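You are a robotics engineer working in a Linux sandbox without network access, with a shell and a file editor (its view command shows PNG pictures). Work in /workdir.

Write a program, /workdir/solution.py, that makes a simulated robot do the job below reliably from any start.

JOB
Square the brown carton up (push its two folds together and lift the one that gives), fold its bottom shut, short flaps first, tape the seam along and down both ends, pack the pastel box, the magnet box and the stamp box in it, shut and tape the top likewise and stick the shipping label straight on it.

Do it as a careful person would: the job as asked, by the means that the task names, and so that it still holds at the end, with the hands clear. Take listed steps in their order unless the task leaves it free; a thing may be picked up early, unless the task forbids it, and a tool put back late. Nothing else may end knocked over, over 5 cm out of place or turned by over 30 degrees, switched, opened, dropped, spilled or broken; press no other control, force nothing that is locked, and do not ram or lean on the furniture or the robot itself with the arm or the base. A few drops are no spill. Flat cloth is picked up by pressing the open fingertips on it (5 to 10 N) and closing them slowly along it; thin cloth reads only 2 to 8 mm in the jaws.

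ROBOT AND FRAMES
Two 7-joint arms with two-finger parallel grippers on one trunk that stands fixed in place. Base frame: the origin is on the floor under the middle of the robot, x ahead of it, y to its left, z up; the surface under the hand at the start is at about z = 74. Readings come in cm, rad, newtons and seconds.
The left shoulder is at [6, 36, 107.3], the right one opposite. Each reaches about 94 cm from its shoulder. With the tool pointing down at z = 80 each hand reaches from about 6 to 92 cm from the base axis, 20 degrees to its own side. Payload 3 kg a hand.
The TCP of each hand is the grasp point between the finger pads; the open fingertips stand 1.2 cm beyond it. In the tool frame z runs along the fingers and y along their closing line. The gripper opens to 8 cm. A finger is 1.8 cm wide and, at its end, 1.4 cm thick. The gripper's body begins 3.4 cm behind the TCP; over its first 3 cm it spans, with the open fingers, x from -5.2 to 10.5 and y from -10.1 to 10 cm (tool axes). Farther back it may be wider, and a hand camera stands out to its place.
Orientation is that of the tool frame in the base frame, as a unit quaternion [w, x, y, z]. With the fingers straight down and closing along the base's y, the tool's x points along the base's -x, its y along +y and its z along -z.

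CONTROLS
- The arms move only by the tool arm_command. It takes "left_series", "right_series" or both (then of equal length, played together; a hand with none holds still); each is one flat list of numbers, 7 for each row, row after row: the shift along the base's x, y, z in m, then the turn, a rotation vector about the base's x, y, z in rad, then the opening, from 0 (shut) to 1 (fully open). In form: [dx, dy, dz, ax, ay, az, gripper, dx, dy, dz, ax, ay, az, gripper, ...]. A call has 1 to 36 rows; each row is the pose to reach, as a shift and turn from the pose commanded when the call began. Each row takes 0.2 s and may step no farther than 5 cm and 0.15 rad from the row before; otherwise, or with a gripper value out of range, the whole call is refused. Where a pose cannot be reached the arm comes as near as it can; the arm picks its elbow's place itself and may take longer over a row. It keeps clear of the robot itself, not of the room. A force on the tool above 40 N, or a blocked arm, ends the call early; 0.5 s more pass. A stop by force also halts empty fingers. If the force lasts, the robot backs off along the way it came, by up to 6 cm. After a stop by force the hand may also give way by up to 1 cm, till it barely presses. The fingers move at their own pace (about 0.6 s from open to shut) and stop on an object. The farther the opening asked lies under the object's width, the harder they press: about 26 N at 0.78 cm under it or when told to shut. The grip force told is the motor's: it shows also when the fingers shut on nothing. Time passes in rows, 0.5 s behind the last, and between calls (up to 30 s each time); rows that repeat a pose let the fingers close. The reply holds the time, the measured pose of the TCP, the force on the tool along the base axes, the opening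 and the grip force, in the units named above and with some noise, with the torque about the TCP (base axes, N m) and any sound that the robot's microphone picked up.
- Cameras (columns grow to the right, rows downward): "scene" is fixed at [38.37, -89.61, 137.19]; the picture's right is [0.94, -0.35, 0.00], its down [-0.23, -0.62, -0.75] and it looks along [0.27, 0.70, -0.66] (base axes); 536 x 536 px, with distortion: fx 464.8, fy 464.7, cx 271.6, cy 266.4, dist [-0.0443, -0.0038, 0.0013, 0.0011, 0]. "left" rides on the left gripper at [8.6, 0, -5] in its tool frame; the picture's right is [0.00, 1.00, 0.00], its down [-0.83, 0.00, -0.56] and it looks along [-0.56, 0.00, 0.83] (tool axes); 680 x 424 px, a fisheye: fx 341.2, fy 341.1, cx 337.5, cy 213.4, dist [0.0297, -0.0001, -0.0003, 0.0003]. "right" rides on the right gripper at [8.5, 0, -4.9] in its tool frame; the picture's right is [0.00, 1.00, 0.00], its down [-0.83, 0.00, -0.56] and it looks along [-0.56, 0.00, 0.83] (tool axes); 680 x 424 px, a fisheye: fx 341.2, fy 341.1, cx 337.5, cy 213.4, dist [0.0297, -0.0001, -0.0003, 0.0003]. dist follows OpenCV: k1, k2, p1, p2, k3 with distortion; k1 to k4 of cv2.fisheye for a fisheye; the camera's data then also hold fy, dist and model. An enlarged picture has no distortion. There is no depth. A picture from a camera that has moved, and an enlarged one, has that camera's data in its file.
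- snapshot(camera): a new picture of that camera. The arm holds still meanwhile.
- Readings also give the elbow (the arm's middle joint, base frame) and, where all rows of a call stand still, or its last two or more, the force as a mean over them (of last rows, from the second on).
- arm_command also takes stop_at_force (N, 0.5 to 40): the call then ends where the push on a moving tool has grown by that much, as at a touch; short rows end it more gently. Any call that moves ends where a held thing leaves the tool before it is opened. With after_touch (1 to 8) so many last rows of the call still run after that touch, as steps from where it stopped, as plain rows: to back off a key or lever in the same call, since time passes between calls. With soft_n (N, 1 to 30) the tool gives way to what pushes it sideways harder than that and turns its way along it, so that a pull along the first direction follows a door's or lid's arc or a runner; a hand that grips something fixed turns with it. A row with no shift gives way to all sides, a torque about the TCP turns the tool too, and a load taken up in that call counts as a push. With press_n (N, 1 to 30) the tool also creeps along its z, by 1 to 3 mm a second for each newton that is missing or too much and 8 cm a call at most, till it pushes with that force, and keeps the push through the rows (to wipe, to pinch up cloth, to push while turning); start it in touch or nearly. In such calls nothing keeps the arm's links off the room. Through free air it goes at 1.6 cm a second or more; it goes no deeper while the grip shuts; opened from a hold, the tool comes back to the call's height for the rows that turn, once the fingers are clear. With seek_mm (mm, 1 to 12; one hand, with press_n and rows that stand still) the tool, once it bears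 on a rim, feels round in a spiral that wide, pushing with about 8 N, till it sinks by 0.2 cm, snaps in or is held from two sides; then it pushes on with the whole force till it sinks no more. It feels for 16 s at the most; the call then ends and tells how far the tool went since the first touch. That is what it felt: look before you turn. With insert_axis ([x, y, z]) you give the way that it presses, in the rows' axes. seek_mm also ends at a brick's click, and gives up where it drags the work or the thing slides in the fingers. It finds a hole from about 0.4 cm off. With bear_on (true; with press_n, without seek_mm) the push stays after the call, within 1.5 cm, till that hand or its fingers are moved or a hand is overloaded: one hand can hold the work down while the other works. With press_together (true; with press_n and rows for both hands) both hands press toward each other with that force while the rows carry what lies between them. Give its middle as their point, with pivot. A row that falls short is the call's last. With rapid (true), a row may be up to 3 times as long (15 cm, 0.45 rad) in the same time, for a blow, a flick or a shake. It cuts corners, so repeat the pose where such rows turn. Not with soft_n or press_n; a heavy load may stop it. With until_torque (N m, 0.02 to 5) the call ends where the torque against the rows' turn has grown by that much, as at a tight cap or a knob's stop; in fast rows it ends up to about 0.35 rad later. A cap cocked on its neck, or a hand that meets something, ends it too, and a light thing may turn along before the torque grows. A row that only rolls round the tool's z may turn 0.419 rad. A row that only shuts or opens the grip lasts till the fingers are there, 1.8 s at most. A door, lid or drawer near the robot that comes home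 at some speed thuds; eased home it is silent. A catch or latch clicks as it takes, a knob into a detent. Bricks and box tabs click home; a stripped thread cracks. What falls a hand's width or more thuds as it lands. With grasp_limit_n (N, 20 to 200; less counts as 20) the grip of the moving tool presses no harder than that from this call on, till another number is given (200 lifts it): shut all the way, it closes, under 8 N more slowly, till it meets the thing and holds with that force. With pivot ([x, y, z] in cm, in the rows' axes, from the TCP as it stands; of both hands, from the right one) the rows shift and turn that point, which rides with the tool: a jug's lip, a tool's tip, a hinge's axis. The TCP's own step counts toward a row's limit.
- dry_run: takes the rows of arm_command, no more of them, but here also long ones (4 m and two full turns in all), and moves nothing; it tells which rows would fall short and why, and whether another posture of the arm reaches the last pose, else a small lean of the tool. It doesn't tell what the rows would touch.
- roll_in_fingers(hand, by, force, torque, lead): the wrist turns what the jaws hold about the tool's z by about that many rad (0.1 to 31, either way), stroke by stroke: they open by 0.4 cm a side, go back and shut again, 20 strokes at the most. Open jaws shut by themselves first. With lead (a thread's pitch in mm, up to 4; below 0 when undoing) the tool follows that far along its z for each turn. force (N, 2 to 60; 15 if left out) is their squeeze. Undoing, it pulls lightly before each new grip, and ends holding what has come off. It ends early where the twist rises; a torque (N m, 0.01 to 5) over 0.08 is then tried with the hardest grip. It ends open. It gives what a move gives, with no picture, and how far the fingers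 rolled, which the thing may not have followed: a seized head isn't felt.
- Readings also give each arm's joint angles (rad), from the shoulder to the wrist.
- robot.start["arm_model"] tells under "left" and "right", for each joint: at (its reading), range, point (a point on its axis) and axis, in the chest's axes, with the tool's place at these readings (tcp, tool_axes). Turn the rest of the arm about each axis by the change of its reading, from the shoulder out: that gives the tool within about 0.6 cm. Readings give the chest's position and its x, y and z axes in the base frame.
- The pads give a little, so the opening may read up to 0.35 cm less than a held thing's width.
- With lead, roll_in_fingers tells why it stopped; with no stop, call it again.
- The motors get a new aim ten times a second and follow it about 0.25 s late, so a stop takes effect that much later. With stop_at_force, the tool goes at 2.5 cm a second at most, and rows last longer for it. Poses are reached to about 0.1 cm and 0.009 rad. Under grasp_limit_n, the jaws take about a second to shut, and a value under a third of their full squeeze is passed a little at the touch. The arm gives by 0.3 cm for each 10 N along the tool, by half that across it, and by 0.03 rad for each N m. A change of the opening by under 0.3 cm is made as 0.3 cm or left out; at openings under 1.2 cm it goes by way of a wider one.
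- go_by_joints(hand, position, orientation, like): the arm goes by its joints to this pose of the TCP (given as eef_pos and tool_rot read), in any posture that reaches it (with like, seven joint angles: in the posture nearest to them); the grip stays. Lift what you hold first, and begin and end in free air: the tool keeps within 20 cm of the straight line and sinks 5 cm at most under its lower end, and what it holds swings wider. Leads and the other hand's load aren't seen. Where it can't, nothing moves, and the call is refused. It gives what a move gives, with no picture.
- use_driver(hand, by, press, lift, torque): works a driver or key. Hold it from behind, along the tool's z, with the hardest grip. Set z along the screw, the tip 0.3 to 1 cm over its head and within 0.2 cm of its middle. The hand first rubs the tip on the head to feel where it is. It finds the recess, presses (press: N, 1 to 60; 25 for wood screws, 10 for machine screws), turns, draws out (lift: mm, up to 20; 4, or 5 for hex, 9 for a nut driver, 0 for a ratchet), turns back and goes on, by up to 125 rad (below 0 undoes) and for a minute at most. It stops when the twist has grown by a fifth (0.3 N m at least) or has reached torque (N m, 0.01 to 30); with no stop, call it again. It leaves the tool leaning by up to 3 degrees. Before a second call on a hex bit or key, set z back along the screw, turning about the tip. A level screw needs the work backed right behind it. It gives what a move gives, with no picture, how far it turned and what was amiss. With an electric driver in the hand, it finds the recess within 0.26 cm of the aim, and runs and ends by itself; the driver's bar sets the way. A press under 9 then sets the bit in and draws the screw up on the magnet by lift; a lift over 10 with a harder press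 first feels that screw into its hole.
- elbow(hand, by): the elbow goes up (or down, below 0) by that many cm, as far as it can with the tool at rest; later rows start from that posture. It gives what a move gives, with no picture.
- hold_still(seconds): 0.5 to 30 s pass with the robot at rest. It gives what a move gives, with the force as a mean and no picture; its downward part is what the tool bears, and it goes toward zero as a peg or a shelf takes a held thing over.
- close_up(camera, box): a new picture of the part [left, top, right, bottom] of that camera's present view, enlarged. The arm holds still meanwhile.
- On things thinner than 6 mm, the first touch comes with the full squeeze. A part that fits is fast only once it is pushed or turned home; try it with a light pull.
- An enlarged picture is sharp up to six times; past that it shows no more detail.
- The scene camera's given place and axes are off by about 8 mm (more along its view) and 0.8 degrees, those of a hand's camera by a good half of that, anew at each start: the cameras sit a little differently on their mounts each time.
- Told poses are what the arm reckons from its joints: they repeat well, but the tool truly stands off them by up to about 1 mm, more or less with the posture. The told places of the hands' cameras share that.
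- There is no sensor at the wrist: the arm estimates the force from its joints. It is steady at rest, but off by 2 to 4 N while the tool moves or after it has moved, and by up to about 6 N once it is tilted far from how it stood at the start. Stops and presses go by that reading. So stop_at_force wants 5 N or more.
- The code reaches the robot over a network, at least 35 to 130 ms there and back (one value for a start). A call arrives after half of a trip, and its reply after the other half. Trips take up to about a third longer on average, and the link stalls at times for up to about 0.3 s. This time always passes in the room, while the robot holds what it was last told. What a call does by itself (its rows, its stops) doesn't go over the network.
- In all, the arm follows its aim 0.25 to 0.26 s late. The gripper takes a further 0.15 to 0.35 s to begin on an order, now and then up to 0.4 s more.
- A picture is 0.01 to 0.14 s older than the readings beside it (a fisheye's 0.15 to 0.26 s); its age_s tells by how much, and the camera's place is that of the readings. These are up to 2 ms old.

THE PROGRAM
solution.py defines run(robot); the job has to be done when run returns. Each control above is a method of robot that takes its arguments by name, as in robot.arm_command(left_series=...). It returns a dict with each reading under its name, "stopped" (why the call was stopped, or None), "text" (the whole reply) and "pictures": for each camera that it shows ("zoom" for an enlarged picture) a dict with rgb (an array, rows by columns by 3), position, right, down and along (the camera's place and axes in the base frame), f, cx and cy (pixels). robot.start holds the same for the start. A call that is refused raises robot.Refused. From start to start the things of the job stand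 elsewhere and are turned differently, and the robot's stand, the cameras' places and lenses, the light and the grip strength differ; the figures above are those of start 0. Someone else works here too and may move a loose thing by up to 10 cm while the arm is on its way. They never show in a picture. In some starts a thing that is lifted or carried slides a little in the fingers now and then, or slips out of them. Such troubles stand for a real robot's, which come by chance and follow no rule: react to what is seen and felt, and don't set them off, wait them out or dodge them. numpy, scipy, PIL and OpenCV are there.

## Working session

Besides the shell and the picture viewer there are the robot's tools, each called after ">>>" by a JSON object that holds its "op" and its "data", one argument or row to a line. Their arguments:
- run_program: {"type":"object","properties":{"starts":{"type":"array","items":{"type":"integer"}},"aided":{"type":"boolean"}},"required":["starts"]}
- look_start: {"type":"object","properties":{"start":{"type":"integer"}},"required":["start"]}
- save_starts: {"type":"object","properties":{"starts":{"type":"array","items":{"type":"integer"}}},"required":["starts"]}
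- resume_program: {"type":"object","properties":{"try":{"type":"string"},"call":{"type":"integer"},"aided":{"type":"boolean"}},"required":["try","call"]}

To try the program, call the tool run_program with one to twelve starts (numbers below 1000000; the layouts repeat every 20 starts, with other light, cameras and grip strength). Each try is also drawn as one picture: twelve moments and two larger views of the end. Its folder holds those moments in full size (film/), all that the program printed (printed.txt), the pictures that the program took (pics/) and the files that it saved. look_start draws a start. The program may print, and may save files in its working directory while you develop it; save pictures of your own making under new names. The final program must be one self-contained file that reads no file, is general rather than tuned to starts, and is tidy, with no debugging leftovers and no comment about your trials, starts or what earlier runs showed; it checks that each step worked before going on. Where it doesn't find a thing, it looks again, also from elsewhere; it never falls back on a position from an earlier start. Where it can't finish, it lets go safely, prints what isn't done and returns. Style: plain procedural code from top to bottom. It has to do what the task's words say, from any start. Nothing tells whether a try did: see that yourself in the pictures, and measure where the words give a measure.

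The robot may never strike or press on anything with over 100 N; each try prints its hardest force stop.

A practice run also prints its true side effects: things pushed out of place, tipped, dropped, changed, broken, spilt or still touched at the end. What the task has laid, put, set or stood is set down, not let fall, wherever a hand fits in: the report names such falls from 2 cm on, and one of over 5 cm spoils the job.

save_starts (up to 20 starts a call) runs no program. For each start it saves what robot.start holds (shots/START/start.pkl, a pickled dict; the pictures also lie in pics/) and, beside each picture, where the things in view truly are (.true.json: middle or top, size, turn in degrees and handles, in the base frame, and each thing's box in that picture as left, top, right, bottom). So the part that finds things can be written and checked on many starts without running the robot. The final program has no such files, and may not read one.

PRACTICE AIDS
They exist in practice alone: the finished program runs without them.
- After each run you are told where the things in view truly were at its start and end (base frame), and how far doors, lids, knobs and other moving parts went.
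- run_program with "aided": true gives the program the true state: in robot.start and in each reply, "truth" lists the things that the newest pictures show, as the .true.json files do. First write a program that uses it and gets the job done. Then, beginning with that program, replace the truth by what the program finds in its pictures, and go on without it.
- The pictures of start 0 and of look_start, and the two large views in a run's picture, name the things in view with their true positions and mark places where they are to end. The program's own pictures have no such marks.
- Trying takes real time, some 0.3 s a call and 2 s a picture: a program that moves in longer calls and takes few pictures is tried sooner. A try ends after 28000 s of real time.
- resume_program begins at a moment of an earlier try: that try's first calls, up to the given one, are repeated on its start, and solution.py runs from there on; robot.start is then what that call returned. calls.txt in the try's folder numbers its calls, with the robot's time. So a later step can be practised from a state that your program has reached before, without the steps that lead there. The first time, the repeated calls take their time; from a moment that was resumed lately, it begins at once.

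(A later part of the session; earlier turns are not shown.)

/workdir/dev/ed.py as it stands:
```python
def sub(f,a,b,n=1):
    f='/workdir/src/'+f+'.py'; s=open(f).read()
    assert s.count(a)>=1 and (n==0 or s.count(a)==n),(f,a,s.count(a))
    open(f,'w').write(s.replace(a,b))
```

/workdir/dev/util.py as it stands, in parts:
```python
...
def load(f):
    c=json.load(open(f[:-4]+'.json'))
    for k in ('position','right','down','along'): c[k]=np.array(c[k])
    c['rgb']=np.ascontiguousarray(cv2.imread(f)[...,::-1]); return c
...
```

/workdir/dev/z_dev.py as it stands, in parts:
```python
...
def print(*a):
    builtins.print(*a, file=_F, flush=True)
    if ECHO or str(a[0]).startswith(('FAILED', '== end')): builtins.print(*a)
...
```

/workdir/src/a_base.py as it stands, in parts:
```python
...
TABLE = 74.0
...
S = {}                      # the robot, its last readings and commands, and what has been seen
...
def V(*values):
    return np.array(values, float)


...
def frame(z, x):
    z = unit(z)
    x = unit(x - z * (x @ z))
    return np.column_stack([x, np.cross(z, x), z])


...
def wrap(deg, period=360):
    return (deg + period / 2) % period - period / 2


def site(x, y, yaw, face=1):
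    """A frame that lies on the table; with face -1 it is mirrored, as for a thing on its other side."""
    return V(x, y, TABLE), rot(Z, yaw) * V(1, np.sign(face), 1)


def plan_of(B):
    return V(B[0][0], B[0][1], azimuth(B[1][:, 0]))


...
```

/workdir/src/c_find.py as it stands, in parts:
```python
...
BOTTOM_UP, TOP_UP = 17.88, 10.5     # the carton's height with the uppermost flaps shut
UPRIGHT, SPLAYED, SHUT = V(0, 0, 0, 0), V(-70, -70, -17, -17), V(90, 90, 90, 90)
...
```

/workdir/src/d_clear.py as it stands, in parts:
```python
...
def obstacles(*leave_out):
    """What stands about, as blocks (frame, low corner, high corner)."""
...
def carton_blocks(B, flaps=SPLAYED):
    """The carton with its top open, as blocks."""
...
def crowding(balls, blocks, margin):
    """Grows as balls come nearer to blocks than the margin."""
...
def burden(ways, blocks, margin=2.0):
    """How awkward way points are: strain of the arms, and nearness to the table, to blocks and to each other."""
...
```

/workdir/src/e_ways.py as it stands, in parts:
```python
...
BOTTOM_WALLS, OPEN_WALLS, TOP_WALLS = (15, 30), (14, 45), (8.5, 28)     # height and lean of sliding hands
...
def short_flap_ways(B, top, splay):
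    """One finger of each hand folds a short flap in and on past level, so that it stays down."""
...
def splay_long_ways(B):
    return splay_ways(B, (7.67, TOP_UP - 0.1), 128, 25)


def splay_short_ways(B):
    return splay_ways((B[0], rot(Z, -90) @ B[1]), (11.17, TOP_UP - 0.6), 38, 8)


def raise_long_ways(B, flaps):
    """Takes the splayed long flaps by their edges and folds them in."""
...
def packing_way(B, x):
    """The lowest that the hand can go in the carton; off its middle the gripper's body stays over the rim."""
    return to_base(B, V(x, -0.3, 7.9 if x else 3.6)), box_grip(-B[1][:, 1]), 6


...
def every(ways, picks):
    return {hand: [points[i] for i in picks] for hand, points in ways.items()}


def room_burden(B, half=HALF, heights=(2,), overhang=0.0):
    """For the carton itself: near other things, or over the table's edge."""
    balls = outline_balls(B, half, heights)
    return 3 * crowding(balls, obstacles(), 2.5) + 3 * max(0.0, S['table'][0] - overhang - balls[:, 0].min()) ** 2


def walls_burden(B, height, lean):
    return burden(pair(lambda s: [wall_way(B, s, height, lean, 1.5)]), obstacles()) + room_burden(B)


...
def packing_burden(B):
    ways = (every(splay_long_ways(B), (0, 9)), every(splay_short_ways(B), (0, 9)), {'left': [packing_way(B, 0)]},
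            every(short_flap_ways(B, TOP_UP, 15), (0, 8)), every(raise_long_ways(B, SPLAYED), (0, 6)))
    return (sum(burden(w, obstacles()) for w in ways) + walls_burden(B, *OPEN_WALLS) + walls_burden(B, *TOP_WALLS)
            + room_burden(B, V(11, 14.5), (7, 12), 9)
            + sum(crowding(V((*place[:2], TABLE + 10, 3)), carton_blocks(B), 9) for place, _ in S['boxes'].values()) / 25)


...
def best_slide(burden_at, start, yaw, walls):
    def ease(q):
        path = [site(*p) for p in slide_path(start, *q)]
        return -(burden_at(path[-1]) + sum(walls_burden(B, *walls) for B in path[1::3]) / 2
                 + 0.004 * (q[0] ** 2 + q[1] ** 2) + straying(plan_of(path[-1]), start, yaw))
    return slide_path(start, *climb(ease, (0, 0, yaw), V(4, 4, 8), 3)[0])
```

```bash
cd /workdir; cat dev/h.py | head -80; grep -n "^def burden" -A32 src/*.py; grep -n "^def walls_burden" -A8 src/*.py;  grep -n "^def room_burden" -A12 src/*.py; grep -n "^def posture" -A45 src/a_base.py
```

```text
import glob,pickle,json,time,sys
for _f in sorted(glob.glob('/workdir/src/[a-y]_*.py')): exec(compile(open(_f).read(),_f,'exec'))
def save(im,f='/workdir/pics/m.png'): cv2.imwrite(f,np.ascontiguousarray(np.clip(im,0,255).astype(np.uint8)[...,::-1] if im.ndim==3 else np.clip(im,0,255).astype(np.uint8)))
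def tile(ims,cols):
    ims=list(ims)+[np.zeros_like(ims[0])]*(-len(ims)%cols)
    return np.vstack([np.hstack(ims[i:i+cols]) for i in range(0,len(ims),cols)])
def surveys():
    for f in sorted(glob.glob('/workdir/runs/04[78]*/survey.pkl')):
        n=int(f.split('start')[1].split('/')[0]); S.clear(); S['mount']={h:np.zeros(6) for h in HANDS}; S['cast']={h:np.zeros(2) for h in HANDS}
        pics=pickle.load(open(f,'rb')); T={t['name']:t for p in pics for t in p['truth']}
        yield n,pics,T
def true_flat(T):
    t=T['brown carton']; yaw=t['yaw']+90; c=V(*t['centre'][:2],0)-rot(Z,yaw)@Y*7.5
    return V(c[0],c[1],yaw)
def true_place(t,dy=0): return V(*t['centre'][:2],t['yaw']+dy)
def err(a,b,per=360): return 'None' if a is None else '(%.2f %.2f %.1f)'%(a[0]-b[0],a[1]-b[1],wrap(a[2]-b[2],per))
def layout(n):
    T={}
    for c in ('left','right','scene'):
        d=json.load(open(f'/workdir/shots/{n%20}/pics/000_{c}.true.json'))
        d=d if isinstance(d,list) else d.get('things',d)
        T.update({t['name']:t for t in d})
    return T
_surveys=surveys
def surveys():
    for n,pics,T in _surveys(): yield n,pics,{**layout(n),**T}
def layouts():
    L=pickle.load(open('/workdir/dev/layouts.pkl','rb'))
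    if L[3]['gun'] is None: L[3]['gun']=V(53,-56,10); L[4]['gun']=V(53,-66,10)
    L[17]['card']=V(86,-24,-6); L[7]['card']=V(90,-27,5); L[9]['card']=V(72,-28,-7)
    return L
def px(p): p=np.asarray(p); return np.stack([(42-p[...,1])*2.6,(102-p[...,0])*2.6],-1).astype(np.int32)
def draw(im,place,lo,hi,col,t=1):
    cv2.polylines(im,[px(to_base(site(*place),[(lo[0],lo[1],0),(hi[0],lo[1],0),(hi[0],hi[1],0),(lo[0],hi[1],0)]))],True,col,t)
def draw_layout(n,l):
    im=np.full((240,300,3),255,np.uint8); cv2.putText(im,str(n),(4,16),0,0.5,(0,0,0),1)
    cv2.line(im,px(V(l['table'][0],42)).tolist(),px(V(l['table'][0],-80)).tolist(),(150,150,150))
    for s in (36,-36): cv2.circle(im,px(V(12,s)).tolist(),3,(0,0,0),-1)
    draw(im,l['card'],(0,-21),(16,21),(0,0,255)); draw(im,l['gun'],(-15.3,-2.9),(-2,-0.7),(255,0,0)); draw(im,l['gun'],(-3,-6.2),(15.3,6.2),(255,0,0))
    draw(im,l['flat'],-FLAT,FLAT,(160,110,50)); draw(im,l['label'],(-3.3,-6),(8.5,6),(0,0,0)); draw(im,l['label'],-LABEL,LABEL,(120,120,120))
    for b,c in zip(BOXES,((0,160,160),(200,180,0),(150,0,200))): draw(im,l[b],-V(*BOXES[b][1])/2,V(*BOXES[b][1])/2,c,2)
    cv2.rectangle(im,(0,0),(299,239),(0,0,0)); return im
def use_layout(l):
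    S.update(table=l['table'],card=l['card'],gun=l['gun'],label=l['label'],boxes={b:(l[b],BOXES[b][1]) for b in BOXES})
def load_log(run):
    S['mount'],S['cast'],S['table'],L,P=pickle.load(open(glob.glob(f'/workdir/runs/{run}*/log.pkl')[0],'rb'))
    S['P']={p['n']:dict(p,truth=t) for p,t in P}
    return [(l[0],[S['P'][n] for n in l[1]])+l[2:] for l in L]
def crop(p,c,half=9,n=240,im=None):
    uv=project(p,V(*c)); r=int(half*p['f']/np.linalg.norm(V(*c)-p['position']))
    M=np.float32([[n/2/r,0,n/2-uv[0]*n/2/r],[0,n/2/r,n/2-uv[1]*n/2/r]])
    return cv2.warpAffine(p['rgb'] if im is None else im,M,(n,n))
def ev_im(e): return np.dstack([np.clip(-e,0,1)*200,np.clip(e,0,1)*255,e*0]).astype(np.uint8)
def load_plain(run, survey=True):
    """pictures of an unaided run, by number"""
    from PIL import Image
    P={}
    for f in sorted(glob.glob(f'/workdir/runs/{run}/pics/*.png')):
        n,hand=f.split('/')[-1][:-4].split('_')[:2]
        if hand not in HANDS: continue
        p=json.load(open(f[:-4]+'.json')); p={k:(np.array(v) if isinstance(v,list) else v) for k,v in p.items()}
        A=np.column_stack([p['right'],p['down'],p['along']]); a=np.radians(34)
        M=np.column_stack([(0,1,0),(-np.cos(a),0,-np.sin(a)),(-np.sin(a),0,np.cos(a))])
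        R=A@M.T
        p.update(rgb=np.array(Image.open(f).convert('RGB')),hand=hand,tool=R,tcp=p['position']-R@V(8.55,0,-4.95),opening=8,n=int(n))
        if int(n): P[int(n)]=p
    S['mount']={h:np.zeros(6) for h in HANDS}; S['cast']={h:np.zeros(2) for h in HANDS}
    first=list(P.values())[:6]
    if survey: learn_cast(first); calibrate(first); S['table']=find_table(first)
    return P
src/d_clear.py:58:def burden(ways, blocks, margin=2.0):
src/d_clear.py-59-    """How awkward way points are: strain of the arms, and nearness to the table, to blocks and to each other."""
src/d_clear.py-60-    total = 0.0
src/d_clear.py-61-    for points in zip(*ways.values()):
src/d_clear.py-62-        arms = []
src/d_clear.py-63-        for hand, (p, R, opening) in zip(ways, points):
src/d_clear.py-64-            strain, _, elbow, wrist = posture(hand, p, R)
src/d_clear.py-65-            balls = hand_balls(p, R, opening)
src/d_clear.py-66-            if elbow is not None:
src/d_clear.py-67-                balls = np.vstack([balls[:-2], motor_ball(hand, p, R, wrist), balls[-2:], arm_balls(elbow, wrist)])
src/d_clear.py-68-            low = (balls[4:, 2] - balls[4:, 3] - TABLE)[balls[4:, 0] + balls[4:, 3] > S['table'][0]].min(initial=9)
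src/d_clear.py-69-            total += max(0.0, strain - 0.7) + crowding(balls, blocks, margin) + max(0.0, 1.5 - low) ** 2
src/d_clear.py-70-            arms.append(balls[-8:])
src/d_clear.py-71-        if len(arms) == 2:
src/d_clear.py-72-            gap = np.linalg.norm(arms[0][:, None, :3] - arms[1][:, :3], axis=2) - arms[0][:, 3:] - arms[1][:, 3]
src/d_clear.py-73-            total += max(0.0, 4 - gap.min()) ** 2
src/d_clear.py-74-    return total
src/d_clear.py-75-
src/d_clear.py-76-
src/d_clear.py-77-def outline_balls(B, half, heights):
src/d_clear.py-78-    """The upright sides of a block on the table, as small balls."""
src/d_clear.py-79-    t = np.linspace(-1, 1, 15)[:, None]
src/d_clear.py-80-    ring = np.vstack([k * V(*a) + t * V(*b) for a, b in (((1, 0), (0, 1)), ((0, 1), (1, 0))) for k in (1, -1)]) * half
src/d_clear.py-81-    points = np.vstack([np.column_stack([ring, np.full(len(ring), z)]) for z in heights])
src/d_clear.py-82-    return np.column_stack([to_base(B, points), np.zeros(len(points))])
src/e_ways.py:238:def walls_burden(B, height, lean):
src/e_ways.py-239-    return burden(pair(lambda s: [wall_way(B, s, height, lean, 1.5)]), obstacles()) + room_burden(B)
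src/e_ways.py-240-
src/e_ways.py-241-
src/e_ways.py-242-def opening_burden(F):
src/e_ways.py-243-    return (burden(every(fold_ways(F), (0, 10, 15)), obstacles(), 1.5) + room_burden(F, FLAT, (1,), 4) / 2
src/e_ways.py-244-            + burden(every(stand_up_ways(F, 62, site(*plan_of(F)[:2], 90)), (0, 2)), obstacles()))
src/e_ways.py-245-
src/e_ways.py-246-
src/e_ways.py:232:def room_burden(B, half=HALF, heights=(2,), overhang=0.0):
src/e_ways.py-233-    """For the carton itself: near other things, or over the table's edge."""
src/e_ways.py-234-    balls = outline_balls(B, half, heights)
src/e_ways.py-235-    return 3 * crowding(balls, obstacles(), 2.5) + 3 * max(0.0, S['table'][0] - overhang - balls[:, 0].min()) ** 2
src/e_ways.py-236-
src/e_ways.py-237-
src/e_ways.py-238-def walls_burden(B, height, lean):
src/e_ways.py-239-    return burden(pair(lambda s: [wall_way(B, s, height, lean, 1.5)]), obstacles()) + room_burden(B)
src/e_ways.py-240-
src/e_ways.py-241-
src/e_ways.py-242-def opening_burden(F):
src/e_ways.py-243-    return (burden(every(fold_ways(F), (0, 10, 15)), obstacles(), 1.5) + room_burden(F, FLAT, (1,), 4) / 2
src/e_ways.py-244-            + burden(every(stand_up_ways(F, 62, site(*plan_of(F)[:2], 90)), (0, 2)), obstacles()))
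122:def postures(p, R):
123-    """Every posture of the left arm that reaches a pose, sampled over the last joint.
124-
125-    Returns the joint angles and the places of elbow and wrist, counted from the shoulder.
126-    """
127-    q7 = np.linspace(JOINT_LOW[6], JOINT_HIGH[6], 200)
128-    c, s = np.cos(q7)[:, None], np.sin(q7)[:, None]
129-    x6, y6 = c * R[:, 0] + s * R[:, 1], c * R[:, 1] - s * R[:, 0]
130-    wrist = p + 8.8 * x6 - 20.7 * R[:, 2] - SHOULDER
131-    upper, fore = np.hypot(8.25, 31.6), np.hypot(8.25, 38.4)
132-    with np.errstate(invalid='ignore'):
133-        bend = np.arccos(((wrist ** 2).sum(1) - upper ** 2 - fore ** 2) / (2 * upper * fore))
134-        q4 = bend + np.arctan2(8.25, 31.6) + np.arctan2(8.25, 38.4)
135-        c4, s4 = np.cos(q4)[:, None], np.sin(q4)[:, None]
136-        across, along = 8.25 * c4 - 31.6 * s4 - 8.25, 8.25 * s4 + 31.6 * c4 + 38.4
137-        wx, wz = (wrist * x6).sum(1), wrist @ R[:, 2]
138-        spread = np.arccos(along[:, 0] / np.hypot(wx, wz))
139-    found = []
140-    for k in (1, -1):
141-        t = np.arctan2(wx, wz) + k * spread
142-        z4 = np.sin(t)[:, None] * x6 + np.cos(t)[:, None] * R[:, 2]
143-        x4 = (wrist - along * z4) / across
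144-        y4 = np.cross(z4, x4)
145-        x3, z3 = c4 * x4 + s4 * z4, c4 * z4 - s4 * x4
146-        q5 = np.arctan2((y6 * x4).sum(1), (y6 * y4).sum(1))
147-        for m in (1, -1):
148-            q = [np.arctan2(-m * z3[:, 1], m * z3[:, 0]), m * np.arccos(np.clip(z3[:, 2], -1, 1)),
149-                 np.arctan2(-m * y4[:, 2], -m * x3[:, 2]), q4, q5, (1 - t) % (2 * np.pi) - 1, q7]
150-            found.append(np.column_stack(q + [8.25 * x3 + 31.6 * z3, wrist]))
151-    found = np.vstack(found)
152-    found = found[np.all((found[:, :7] > JOINT_LOW) & (found[:, :7] < JOINT_HIGH), 1)]
153-    return found[:, :7], found[:, 7:10], found[:, 10:]
154-
155-
156:def posture(hand, p, R, near=None):
157-    """The easiest posture for a pose, also near another if given: (strain, joint angles, elbow, wrist). Under 1 is comfortable."""
158-    m = MIRROR if hand == 'right' else np.ones(3)
159-    q, elbow, wrist = postures(p * m, R * np.outer(m, m))
160-    if not len(q):
161-        return 20 + abs(np.linalg.norm(p * m - 20.7 * R[:, 2] * m - SHOULDER) - 50), None, None, None
162-    n = unit(wrist)
163-    out, up = unit(elbow - n * (elbow * n).sum(1)[:, None]), unit(Z - n * n[:, 2:])
164-    swing = np.arccos(np.clip((out * up).sum(1), -1, 1))
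165-    room = np.minimum(q - JOINT_LOW, JOINT_HIGH - q).min(1)
166-    strain = (swing ** 2 + 0.11 * q[:, 4] ** 2 + 0.1 * q[:, 2] ** 2
167-              + (np.maximum(0, 0.3 - room) / 0.2) ** 2 + (np.maximum(0, 0.9 - q[:, 3]) / 0.2) ** 2)
168-    i = np.argmin(strain if near is None else strain + 0.3 * ((q - near) ** 2).sum(1))
169-    return float(strain[i]), q[i], (SHOULDER + elbow[i]) * m, (SHOULDER + wrist[i]) * m
170-
171-
172-# ---------------------------------------------------------------- moving
173-
174-def note(reply):
175-    S['read'].update(reply)
176-    return reply
177-
178-
179-def pos(hand):
180-    return V(*S['read'][hand + '_eef_pos'])
181-
182-
183-def ori(hand):
184-    return Rotation.from_quat(np.roll(S['read'][hand + '_tool_rot'], -1)).as_matrix()
185-
186-
187-def force(hand):
188-    return V(*S['read'][hand + '_contact_force'])
189-
190-
191-def width(hand):
192-    return S['read'][hand + '_gripper_width']
193-
194-
195-def aim(hand):
196-    """The pose last commanded."""
197-    return S['aim'][hand]
198-
199-
200-def settle_aim(hand, p, R, reply):
201-    """Books the commanded pose, which is the measured one after a stop; tells whether the hand got there."""
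```

View /workdir/runs/101_start517/film.png

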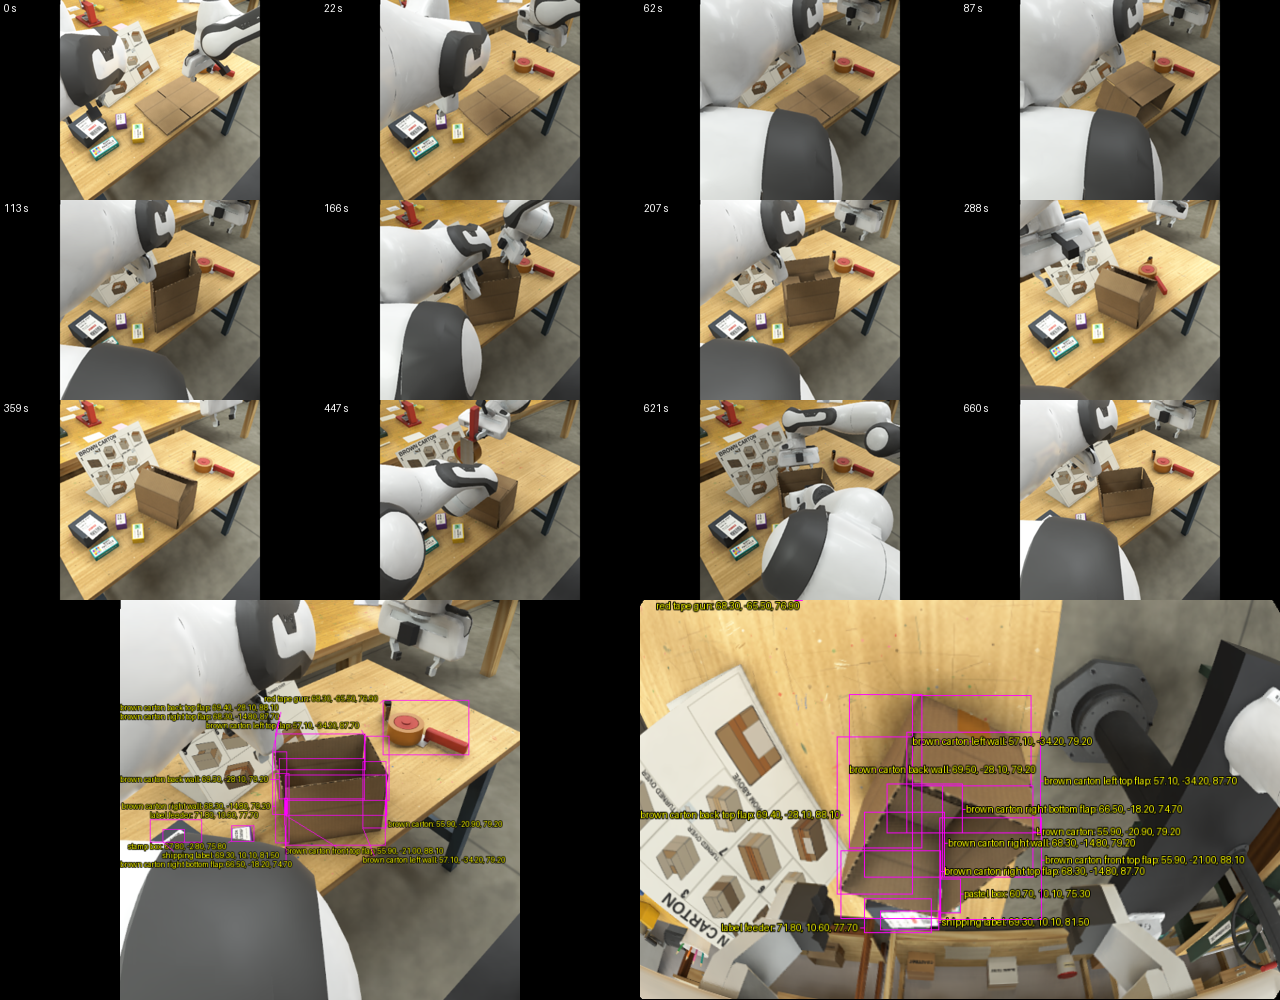

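```bash
cd /workdir/dev; cat > t_slide.py <<'EOF'
from h import *
st=pickle.load(open('/workdir/runs/101_start517/states.pkl','rb'))
print(type(st), list(st)[-8:] if isinstance(st,dict) else len(st))
k=max(st) if isinstance(st,dict) else -1
s=st[k]
if isinstance(s,bytes): s=pickle.loads(s)
S.update(s)
print({k:(np.round(v,1) if isinstance(v,np.ndarray) else None) for k,v in S.items() if k in('carton','card','gun','label','table')}, S['boxes'])
def parts(B):
    ways = (every(splay_long_ways(B), (0, 9)), every(splay_short_ways(B), (0, 9)), {'left': [packing_way(B, 0)]},
            every(short_flap_ways(B, TOP_UP, 15), (0, 8)), every(raise_long_ways(B, SPLAYED), (0, 6)))
    return np.round([burden(w, obstacles()) for w in ways]+[walls_burden(B, *OPEN_WALLS) , walls_burden(B, *TOP_WALLS), room_burden(B, V(11, 14.5), (7, 12), 9),
      sum(crowding(V((*place[:2], TABLE + 10, 3)), carton_blocks(B), 9) for place, _ in S['boxes'].values()) / 25],1)
for q in [(62.6,-24.7,60.6),(63,-25,60),(62,-25,60),(60,-24,60),(58,-23,60),(56,-22,60),(58,-26,60),(58,-23,50),(58,-23,70)]:
    B=site(*q); print(q, round(packing_burden(B),1), parts(B))
print(np.round(best_slide(packing_burden,V(62.6,-24.7,60.6),60,OPEN_WALLS),2))
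print(np.round(best_slide(packing_burden,V(61.5,-28.9,-11.3),60,OPEN_WALLS),2))
EOF
python t_slide.py
```

```text
<class 'dict'> [411, 412, 413, 414, 415, 416, 417, 418]
{'table': None, 'card': array([ 86., -23.,  10.]), 'gun': array([ 67.9, -65.5,   9.5,   1. ]), 'label': array([69.2, 10.1, 11.1]), 'carton': array([ 62.4, -24.7,  60.1])} {'pastel box': (array([60.6875, 10.    , 90.    ]), array([11. ,  4.8,  2.6])), 'magnet box': (array([ 57.4375,  -4.875 , 145.5   ]), array([8.2, 5. , 3.2])), 'stamp box': (array([ 67.71875,  -2.75   , 148.25   ]), array([6.6, 4.6, 3.6]))}
(62.6, -24.7, 60.6) 54.1 [ 0.   0.9  0.   0.   0.  48.2  0.   0.   5. ]
(63, -25, 60) 104.8 [ 0.  51.1  0.   0.6  0.  48.5  0.   0.   4.6]
(62, -25, 60) 5.0 [0.  0.4 0.  0.  0.  0.  0.  0.  4.6]
(60, -24, 60) 17.9 [0.  0.  0.  0.1 0.  5.8 5.8 0.  6.2]
(58, -23, 60) 31.1 [ 0.   0.   0.   0.1  0.  12.1 11.3  0.   7.5]
(56, -22, 60) 90.6 [ 0.   0.   0.   0.1  0.  42.8 40.1  0.   7.7]
(58, -26, 60) 18.7 [0.  0.  0.  0.  0.  9.1 6.6 0.  3. ]
(58, -23, 50) 76.2 [ 0.   0.   0.   0.   0.  34.  34.   0.   8.3]
(58, -23, 70) 7.5 [0.3 0.  0.  0.  0.  0.9 0.9 0.  5.5]
[[ 62.6  -24.7   60.6 ]
 [ 61.73 -24.21  60.6 ]
 [ 61.73 -24.21  60.5 ]
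 [ 61.73 -24.21  60.4 ]
 [ 61.73 -24.21  60.3 ]
 [ 61.73 -24.21  60.2 ]
 [ 61.73 -24.21  60.1 ]
 [ 61.73 -24.21  60.  ]
 [ 62.59 -24.71  60.  ]]
[[ 61.5  -28.9  -11.3 ]
 [ 62.28 -24.98 -11.3 ]
 [ 62.28 -24.98   0.58]
 [ 62.28 -24.98  12.47]
 [ 62.28 -24.98  24.35]
 [ 62.28 -24.98  36.23]
 [ 62.28 -24.98  48.12]
 [ 62.28 -24.98  60.  ]
 [ 62.28 -24.98  60.  ]]
```

```bash
cd /workdir; cp -r src src_bak_101; grep -n "^def site" -A6 src/*.py; grep -n "^def plan_of" -A4 src/*.py; grep -n "^def climb" -A22 src/*.py; grep -n "slide_carton" src/*.py; grep -n "^def open_top" -A32 src/f_steps.py; cat dev/final.sh
```

```text
src/a_base.py:83:def site(x, y, yaw, face=1):
src/a_base.py-84-    """A frame that lies on the table; with face -1 it is mirrored, as for a thing on its other side."""
src/a_base.py-85-    return V(x, y, TABLE), rot(Z, yaw) * V(1, np.sign(face), 1)
src/a_base.py-86-
src/a_base.py-87-
src/a_base.py-88-def plan_of(B):
src/a_base.py-89-    return V(B[0][0], B[0][1], azimuth(B[1][:, 0]))
src/a_base.py:88:def plan_of(B):
src/a_base.py-89-    return V(B[0][0], B[0][1], azimuth(B[1][:, 0]))
src/a_base.py-90-
src/a_base.py-91-
src/a_base.py-92-def to_base(B, points):
src/b_see.py:201:def climb(score, start, steps, rounds):
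src/b_see.py-202-    """Pattern search for the highest score, with steps that are halved from round to round."""
src/b_see.py-203-    best, top = V(*start), score(V(*start))
src/b_see.py-204-    for size in 0.5 ** np.arange(rounds):
src/b_see.py-205-        moves = [k * size * step for step in np.diag(steps) if step.any() for k in (1, -1)]
src/b_see.py-206-        for _ in range(12):
src/b_see.py-207-            before = top
src/b_see.py-208-            for step in moves:
src/b_see.py-209-                value = score(best + step)
src/b_see.py-210-                if value > top:
src/b_see.py-211-                    best, top = best + step, value
src/b_see.py-212-            if top == before:
src/b_see.py-213-                break
src/b_see.py-214-    return best, top
src/b_see.py-215-
src/b_see.py-216-
src/b_see.py-217-def fit_shape(views, shape, starts, steps, rounds=6):
src/b_see.py-218-    """Fits (x, y, yaw, further sizes) of a shape to views, which are (picture, evidence) pairs.
src/b_see.py-219-
src/b_see.py-220-    Returns the fit and how well its silhouette is filled, from -1 to 1; evidence of 0 does not count.
src/b_see.py-221-    """
src/b_see.py-222-    cameras = [camera_of(picture) for picture, _ in views]
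src/b_see.py-223-
src/f_steps.py:156:def slide_carton(burden_at, yaw, top, flaps, walls):
src/f_steps.py:498:            B, S['flaps'] = slide_carton(lambda B: taping_burden(B, top), 18, top, S['flaps'], walls)
src/f_steps.py:520:    B = slide_carton(tumbling_burden, -10, BOTTOM_UP, SHUT, BOTTOM_WALLS)[0]
src/f_steps.py:565:    B, flaps = slide_carton(packing_burden, 60, TOP_UP, S['flaps'], OPEN_WALLS)
src/f_steps.py:709:    B = slide_carton(labelling_burden, 0, TOP_UP, SHUT, TOP_WALLS)[0]
563:def open_top():
564-    """Slides the carton to where it is packed, makes room about it and bends its flaps out of the way."""
565-    B, flaps = slide_carton(packing_burden, 60, TOP_UP, S['flaps'], OPEN_WALLS)
566-    S['caution'] = 1.7
567-    for name in 2 * list(BOXES):
568-        if box_grasp(name, S['boxes'][name][0], carton_blocks(B))[0] > 2:
569-            look_for_box(name)
570-            draw_box_clear(name, flaps)
571-    for _ in range(3):
572-        B, _, flaps = look_at_carton(TOP_UP, flaps)
573-        if max(flaps[:2]) < -45:
574-            S['flaps'] = flaps
575-            return
576-        crease(splay_long_ways(B), 2)
577-        crease(splay_short_ways(B), 0.5)
578-        flaps = SPLAYED
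579-    raise Failed('the long flaps did not stay bent out')
580-
581-
582-def take_box(name):
583-    """Looks at a box from close by and lifts it; tells whether it is in the fingers."""
584-    place, size = S['boxes'][name]
585-    carton = carton_blocks(site(*S['carton']), S['flaps'])
586-    way = box_grasp(name, place, carton)[1]
587-    hover({'left': [way[:2] + (8,)], 'right': home_ways(*(S['carton'][:2] - V(0, 5)))['right']})
588-    go('left', raised(way, 19)[:2])
589-    found = find_box([snap('left')], name, place)
590-    if found is None or np.hypot(*(found[0] - place)[:2]) > 2:
591-        return False
592-    S['boxes'][name] = found
593-    way = box_grasp(name, found[0], carton)[1]
594-    go('left', raised(way, 4))
595-    if go('left', way, stop_at_force=8):
#!/bin/bash
cd /workdir; cat src/[a-z]_*.py > solution.py; python3 -m py_compile solution.py && python3 -m pyflakes solution.py 2>/dev/null | head; wc -l solution.py
```

```bash
cd /workdir/dev; grep -n "^X, Y, Z\|^X,\|^Y, Z" ../src/a_base.py; python - <<'EOF'
from ed import sub
sub('f_steps', '''    """Slides the carton between both hands to where the next step is easy, and returns its frame."""
    B = site(*S['carton'])
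    for _ in range(3):
        path = [site(*place) for place in best_slide(burden_at, S['carton'], yaw, walls)]
''', '''    """Slides the carton between both hands to where the next step is easy, and returns its frame.

    After a miss it aims for a place with a centimetre of reach to spare.
    """
    def with_spare(A):
        return max(burden_at(A), burden_at((A[0] + X, A[1])))

    B = site(*S['carton'])
    for misses in range(3):
        path = [site(*place) for place in best_slide(with_spare if misses else burden_at, S['carton'], yaw, walls)]
''')
sub('f_steps', '''        if burden_at(B) < burden_at(path[-1]) + 3 and abs(wrap(S['carton'][2] - plan_of(path[-1])[2])) < 8:
            return B, flaps
''', '''        off = S['carton'] - plan_of(path[-1])
        good_enough = burden_at(B) < burden_at(path[-1]) + 3 or (misses == 2 and np.hypot(*off[:2]) < 3)
        if good_enough and abs(wrap(off[2])) < 8:
            return B, flaps
''')
EOF
cat > t_slide2.py <<'EOF'
from h import *
st=pickle.load(open('/workdir/runs/101_start517/states.pkl','rb'))
s=st[max(st)]
if isinstance(s,bytes): s=pickle.loads(s)
S.update(s)
def with_spare(A): return max(packing_burden(A), packing_burden((A[0] + X, A[1])))
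for start in (V(62.6,-24.5,60.5),V(62.6,-24.7,60.6)):
    t=time.time(); p=best_slide(with_spare,start,60,OPEN_WALLS); g=p[-1]
    print(np.round(p[1],1),np.round(g,1),round(time.time()-t,1),[round(packing_burden(site(*(g+V(dx,dy,0)))),1) for dx,dy in ((0,0),(.6,0),(-.6,0),(0,.6),(0,-.6))])
EOF
python t_slide2.py; ./final.sh
```

```text
15:X, Y, Z = np.eye(3)
[ 60.  -23.   60.5] [ 57.1 -22.1  72. ] 4.5 [np.float64(15.3), np.float64(14.9), np.float64(21.7), np.float64(23.5), np.float64(10.3)]
[ 60.  -23.2  60.6] [ 58.1 -22.6  72. ] 3.9 [np.float64(9.1), np.float64(12.1), np.float64(9.1), np.float64(16.8), np.float64(5.8)]
1915 solution.py
```

```bash
cd /workdir/dev; grep -n "^def crease" -A16 ../src/f_steps.py; grep -n "^def settle_aim" -A12 ../src/a_base.py; cp ../src_bak_101/f_steps.py ../src/f_steps.py; python - <<'EOF'
from ed import sub
sub('f_steps', '''    B = site(*S['carton'])
    for _ in range(3):
        path = [site(*place) for place in best_slide(burden_at''', '''    B = site(*S['carton'])
    for last_try in (False, False, True):
        path = [site(*place) for place in best_slide(burden_at''')
sub('f_steps', '''        if burden_at(B) < burden_at(path[-1]) + 3 and abs(wrap(S['carton'][2] - plan_of(path[-1])[2])) < 8:
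            return B, flaps
''', '''        off = S['carton'] - plan_of(path[-1])
        good_enough = burden_at(B) < burden_at(path[-1]) + 3 or (last_try and np.hypot(*off[:2]) < 2)
        if good_enough and abs(wrap(off[2])) < 8:
            return B, flaps
''')
EOF
./final.sh; cp ../solution.py final_102.py; diff final_100.py final_102.py; cat ../src/z_run.py
```

```text
272:def crease(ways, seconds):
273-    """Bends flaps, holds them so that the folds set, and leaves them by the last three way points."""
274-    if approach(ways) and move(part(ways, 1, -3), step=1.5):
275-        wait(seconds)
276-        move(part(ways, -3), step=1.5)
277-
278-
279-def fold_short_flaps(top, flaps):
280-    B = site(*S['carton'])
281-    for _ in range(3):
282-        crease(short_flap_ways(B, top, max(0, -min(flaps[2:]))), 5)
283-        B, _, flaps = look_at_carton(top, (*flaps[:2], 90, 90))
284-        if min(flaps[2:]) > 50:
285-            return flaps
286-    raise Failed('the short flaps did not stay folded')
287-
288-
200:def settle_aim(hand, p, R, reply):
201-    """Books the commanded pose, which is the measured one after a stop; tells whether the hand got there."""
202-    off, twist = np.linalg.norm(pos(hand) - p), np.linalg.norm(rotvec(ori(hand) @ R.T))
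203-    short = hand + ' hand out of reach' in reply['text'] and (off > 0.2 + 0.04 * np.linalg.norm(force(hand)) or twist > 0.03)
204-    S['aim'][hand] = (pos(hand), ori(hand)) if reply['stopped'] or short else (p, R)
205-    return not reply['stopped'] and not (short and (off > 1.0 or twist > 0.1))
206-
207-
208-def rows_through(ways, step, turn):
209-    """Cuts the way points of one or both hands into rows, the same number for each hand."""
210-    rows = {h: [] for h in ways}
211-    last = {h: aim(h) + (S['opening'][h],) for h in ways}
212-    for points in zip(*ways.values()):
1909 solution.py
1318c1318
<     for _ in range(3):
---
>     for last_try in (False, False, True):
1327c1327,1329
<         if burden_at(B) < burden_at(path[-1]) + 3 and abs(wrap(S['carton'][2] - plan_of(path[-1])[2])) < 8:
---
>         off = S['carton'] - plan_of(path[-1])
>         good_enough = burden_at(B) < burden_at(path[-1]) + 3 or (last_try and np.hypot(*off[:2]) < 2)
>         if good_enough and abs(wrap(off[2])) < 8:
1476a1479,1484
> def look_at_gun(attempt):
>     """Where the tape gun lies as seen from close above, from a little farther back with each attempt."""
>     hover({'right': [way_in(site(*S['gun'][:3]), X * (-10 - 3 * (attempt % 3)), down(0), 5)]})
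>     return find_gun([snap('right')])
> 
> 
1481,1482c1489
<         hover({'right': [way_in(site(*S['gun'][:3]), X * (-10 - 3 * (attempt % 3)), down(0), 5)]})
<         place = find_gun([snap('right')])
---
>         place = look_at_gun(attempt)
1629c1636
<     for _ in range(5):
---
>     for attempt in range(6):
1632,1633d1638
<         if np.all(np.abs(S['gun'] - S['gun rest']) < (2, 2, 10, 1)):
<             return
1634a1640,1643
>         place = look_at_gun(attempt)
>         if place is not None and np.all(np.abs(place - S['gun rest']) < (2, 2, 10, 1)):
>             S['gun'] = place
>             return


def run(robot):
    begin(robot)
    for done, step in enumerate(STEPS):
        try:
            step()
        except Exception as trouble:
            print('Stopped: %s. Not done: %s.' % (trouble, ', '.join(s.__name__.replace('_', ' ') for s in STEPS[done:])))
            break
    else:
        print('The carton is packed, taped and labelled.')
    try:
        let_go()
    except (Failed, robot.Refused) as trouble:
        print('The hands could not be taken clear: %s' % trouble)
```

>>> {"op": "run_program", "data": {
  "starts": [601,603,605,606,608,609,610,612,615,616,617,618]
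}}

```text
start 601: the program ran to its end; ended at 1052 s after 650 calls; force stops 0; side effects: none; picture: runs/102_start601/film.png
truly, at the start (base frame, cm): brown carton middle [68.6, -13.9, 74.2], turned -77.0 degrees; pastel box middle [55.9, 23.7, 75.3], turned -50.0 degrees; brown carton inside top [64.2, -14.9, 81.8], turned -77.0 degrees; magnet box middle [55.1, 3.5, 75.6], turned 3.0 degrees; stamp box middle [64.9, 4.0, 75.8], turned -136.0 degrees; shipping label middle [71.9, 20.2, 81.5], turned -59.0 degrees; label feeder middle [74.1, 21.5, 77.7], turned -59.0 degrees; brown carton back bottom flap middle [63.3, -30.6, 75.1], turned to 0.0 degrees (shut 90.0, open 0.0); brown carton back wall middle [72.0, -28.5, 75.1], turned to 178.0 degrees (shut 90.0, open 0.0); brown carton front bottom flap middle [59.9, -16.0, 74.2], turned to 0.0 degrees (shut 90.0, open 0.0); red tape gun middle [62.9, -50.6, 76.9], turned 10.0 degrees; brown carton left bottom flap middle [59.5, -12.4, 74.8], turned to 0.0 degrees (shut 90.0, open 0.0); brown carton left wall middle [67.8, -10.5, 74.8], turned to 2.0 degrees (shut 90.0, open 0.0); brown carton back top flap middle [80.6, -26.5, 75.1], turned to -0.0 degrees (shut 90.0, open 0.0); brown carton front top flap middle [77.2, -11.9, 74.2], turned to 0.0 degrees (shut 90.0, open 0.0); brown carton left top flap middle [76.1, -8.6, 74.8], turned to 0.0 degrees (shut 90.0, open 0.0)
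truly, at the end (base frame, cm): brown carton middle [55.8, -15.3, 79.2], turned 1.0 degrees; shipping label middle [56.0, -19.8, 84.5], turned -87.0 degrees; brown carton back top flap middle [56.6, -26.8, 84.3], turned to 90.2 degrees (shut 90.0, open 0.0); brown carton front top flap middle [55.9, -19.1, 84.3], turned to 90.5 degrees (shut 90.0, open 0.0); brown carton back wall middle [56.7, -30.7, 79.2], turned to 92.0 degrees (shut 90.0, open 0.0); brown carton left top flap middle [48.9, -23.1, 83.5], turned to 96.2 degrees (shut 90.0, open 0.0); brown carton right top flap middle [63.6, -22.9, 83.7], turned to 93.9 degrees (shut 90.0, open 0.0); red tape gun middle [63.2, -50.7, 76.9], turned 10.0 degrees; brown carton left wall middle [45.1, -23.3, 79.2], turned to 88.0 degrees (shut 90.0, open 0.0); brown carton right wall middle [67.4, -22.7, 79.2], turned to 88.0 degrees (shut 90.0, open 0.0); label feeder middle [74.1, 21.5, 77.7], turned -59.0 degrees
truly, parts that move: brown carton back bottom flap turns from 90 (shut) to 0 (open) degrees: 0 at the start, -2 to 90.5 on the way, 90 at the end; brown carton back wall turns from 90 (shut) to 0 (open) degrees: 178 at the start, 70.7 to 178 on the way, 92 at the end; brown carton front bottom flap turns from 90 (shut) to 0 (open) degrees: 0 at the start, -0.1 to 90.5 on the way, 90 at the end; brown carton left bottom flap turns from 90 (shut) to 0 (open) degrees: 0 at the start, 0 to 158.3 on the way, 90.4 at the end; brown carton left wall turns from 90 (shut) to 0 (open) degrees: 2 at the start, 2 to 109.3 on the way, 88 at the end; brown carton back top flap turns from 90 (shut) to 0 (open) degrees: -0 at the start, -122.8 to 90.5 on the way, 90.2 at the end; brown carton front top flap turns from 90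 (shut) to 0 (open) degrees: 0 at the start, -124.1 to 90.5 on the way, 90.5 at the end; brown carton left top flap turns from 90 (shut) to 0 (open) degrees: 0 at the start, -36 to 162.4 on the way, 96.2 at the end
The carton is packed, taped and labelled.

start 603: the program ran to its end; ended at 1107 s after 688 calls; force stops 0; side effects: none; picture: runs/102_start603/film.png
truly, at the start (base frame, cm): brown carton middle [46.0, -14.9, 74.2], turned -78.0 degrees; pastel box middle [57.1, 16.8, 75.3], turned 81.0 degrees; brown carton inside top [41.6, -15.9, 81.8], turned -78.0 degrees; magnet box middle [59.1, 1.0, 75.6], turned 179.0 degrees; stamp box middle [70.8, -4.3, 75.8], turned 145.0 degrees; shipping label middle [69.0, 11.1, 81.5], turned -93.0 degrees; brown carton back wall middle [49.2, -29.5, 75.1], turned to 178.0 degrees (shut 90.0, open 0.0); brown carton back bottom flap middle [40.5, -31.4, 75.1], turned to 0.0 degrees (shut 90.0, open 0.0); brown carton back top flap middle [57.8, -27.6, 75.1], turned to 0.0 degrees (shut 90.0, open 0.0); brown carton front bottom flap middle [37.3, -16.8, 74.2], turned to 0.0 degrees (shut 90.0, open 0.0); brown carton left wall middle [45.2, -11.5, 74.8], turned to 2.0 degrees (shut 90.0, open 0.0); brown carton left bottom flap middle [36.9, -13.3, 74.8], turned to 0.0 degrees (shut 90.0, open 0.0); label feeder middle [71.6, 11.0, 77.7], turned -93.0 degrees; brown carton front top flap middle [54.6, -13.0, 74.2], turned to 0.0 degrees (shut 90.0, open 0.0); brown carton left top flap middle [53.5, -9.6, 74.8], turned to 0.0 degrees (shut 90.0, open 0.0); red tape gun middle [52.9, -55.6, 76.9], turned 10.0 degrees
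truly, at the end (base frame, cm): brown carton middle [56.0, -15.6, 79.2], turned 0.0 degrees; shipping label middle [55.9, -20.2, 84.5], turned -89.0 degrees; brown carton front top flap middle [56.0, -19.4, 84.3], turned to 90.5 degrees (shut 90.0, open 0.0); brown carton back top flap middle [56.5, -27.1, 84.3], turned to 90.2 degrees (shut 90.0, open 0.0); brown carton back wall middle [56.5, -30.9, 79.2], turned to 91.9 degrees (shut 90.0, open 0.0); brown carton left top flap middle [48.9, -23.1, 83.5], turned to 96.8 degrees (shut 90.0, open 0.0); red tape gun middle [53.0, -55.6, 76.9], turned 10.0 degrees; brown carton right top flap middle [63.6, -23.3, 83.7], turned to 93.2 degrees (shut 90.0, open 0.0); brown carton left wall middle [45.1, -23.3, 79.2], turned to 88.1 degrees (shut 90.0, open 0.0); label feeder middle [71.5, 11.0, 77.7], turned -93.0 degrees; brown carton right wall middle [67.4, -23.2, 79.2], turned to 88.1 degrees (shut 90.0, open 0.0); carton leaflet middle [84.3, -32.1, 87.3], turned -94.0 degrees
truly, parts that move: brown carton back wall turns from 90 (shut) to 0 (open) degrees: 178 at the start, 70.9 to 178 on the way, 91.9 at the end; brown carton back bottom flap turns from 90 (shut) to 0 (open) degrees: 0 at the start, -2 to 90.6 on the way, 90 at the end; brown carton back top flap turns from 90 (shut) to 0 (open) degrees: 0 at the start, -123 to 90.5 on the way, 90.2 at the end; brown carton front bottom flap turns from 90 (shut) to 0 (open) degrees: 0 at the start, -0.3 to 90.5 on the way, 90 at the end; brown carton left wall turns from 90 (shut) to 0 (open) degrees: 2 at the start, 2 to 109.1 on the way, 88.1 at the end; brown carton left bottom flap turns from 90 (shut) to 0 (open) degrees: 0 at the start, -0.1 to 159.6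 on the way, 91.3 at the end; brown carton front top flap turns from 90 (shut) to 0 (open) degrees: 0 at the start, -124.1 to 90.6 on the way, 90.5 at the end; brown carton left top flap turns from 90 (shut) to 0 (open) degrees: 0 at the start, -36.2 to 163.4 on the way, 96.8 at the end
The carton is packed, taped and labelled.

start 605: the program ran to its end; ended at 1059 s after 652 calls; force stops 0; side effects: none; picture: runs/102_start605/film.png
truly, at the start (base frame, cm): brown carton middle [44.4, -17.1, 74.2], turned -86.0 degrees; pastel box middle [47.3, 29.1, 75.3], turned -138.0 degrees; brown carton inside top [39.9, -17.4, 81.8], turned -86.0 degrees; magnet box middle [33.0, 13.7, 75.6], turned 149.0 degrees; stamp box middle [47.8, 6.9, 75.8], turned 152.0 degrees; shipping label middle [60.6, 16.5, 81.5], turned -102.0 degrees; brown carton back top flap middle [54.3, -31.5, 75.1], turned to 0.0 degrees (shut 90.0, open 0.0); label feeder middle [63.1, 15.9, 77.7], turned -102.0 degrees; brown carton back wall middle [45.4, -32.1, 75.1], turned to 178.0 degrees (shut 90.0, open 0.0); brown carton front top flap middle [53.3, -16.5, 74.2], turned to 0.0 degrees (shut 90.0, open 0.0); brown carton left top flap middle [52.6, -13.0, 74.8], turned to 0.0 degrees (shut 90.0, open 0.0); brown carton right wall middle [45.7, -35.6, 74.4], turned to 2.0 degrees (shut 90.0, open 0.0); carton leaflet middle [83.0, -24.9, 87.3], turned -88.0 degrees; brown carton left wall middle [44.1, -13.6, 74.8], turned to 2.0 degrees (shut 90.0, open 0.0); brown carton back bottom flap middle [36.6, -32.7, 75.1], turned to 0.0 degrees (shut 90.0, open 0.0); red tape gun middle [47.9, -50.6, 76.9], turned 10.0 degrees
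truly, at the end (base frame, cm): brown carton middle [55.1, -15.0, 79.2], turned 0.0 degrees; shipping label middle [55.1, -19.4, 84.5], turned -89.0 degrees; brown carton front top flap middle [55.1, -18.8, 84.3], turned to 90.5 degrees (shut 90.0, open 0.0); brown carton back top flap middle [55.5, -26.5, 84.3], turned to 90.3 degrees (shut 90.0, open 0.0); brown carton back wall middle [55.5, -30.3, 79.2], turned to 91.3 degrees (shut 90.0, open 0.0); red tape gun middle [48.2, -50.5, 76.9], turned 11.0 degrees; brown carton left top flap middle [47.9, -22.6, 83.6], turned to 94.5 degrees (shut 90.0, open 0.0); brown carton right top flap middle [62.7, -22.7, 83.5], turned to 95.8 degrees (shut 90.0, open 0.0); brown carton left wall middle [44.1, -22.7, 79.2], turned to 88.7 degrees (shut 90.0, open 0.0); label feeder middle [63.2, 15.9, 77.7], turned -102.0 degrees; brown carton right wall middle [66.5, -22.6, 79.2], turned to 88.7 degrees (shut 90.0, open 0.0); carton leaflet middle [83.0, -24.9, 87.3], turned -88.0 degrees
truly, parts that move: brown carton back top flap turns from 90 (shut) to 0 (open) degrees: 0 at the start, -121.7 to 90.6 on the way, 90.3 at the end; brown carton back wall turns from 90 (shut) to 0 (open) degrees: 178 at the start, 71.1 to 178 on the way, 91.3 at the end; brown carton front top flap turns from 90 (shut) to 0 (open) degrees: 0 at the start, -124.6 to 90.5 on the way, 90.5 at the end; brown carton left top flap turns from 90 (shut) to 0 (open) degrees: 0 at the start, -36.8 to 159.4 on the way, 94.5 at the end; brown carton right wall turns from 90 (shut) to 0 (open) degrees: 2 at the start, 2 to 108.9 on the way, 88.7 at the end; brown carton left wall turns from 90 (shut) to 0 (open) degrees: 2 at the start, 2 to 108.9 on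 the way, 88.7 at the end; brown carton back bottom flap turns from 90 (shut) to 0 (open) degrees: 0 at the start, -2 to 90.6 on the way, 90 at the end; brown carton left bottom flap turns from 90 (shut) to 0 (open) degrees: 0 at the start, -1.5 to 158.2 on the way, 90.7 at the end
The carton is packed, taped and labelled.

start 606: the program ran to its end; ended at 1025 s after 625 calls; force stops 0; side effects: none; picture: runs/102_start606/film.png
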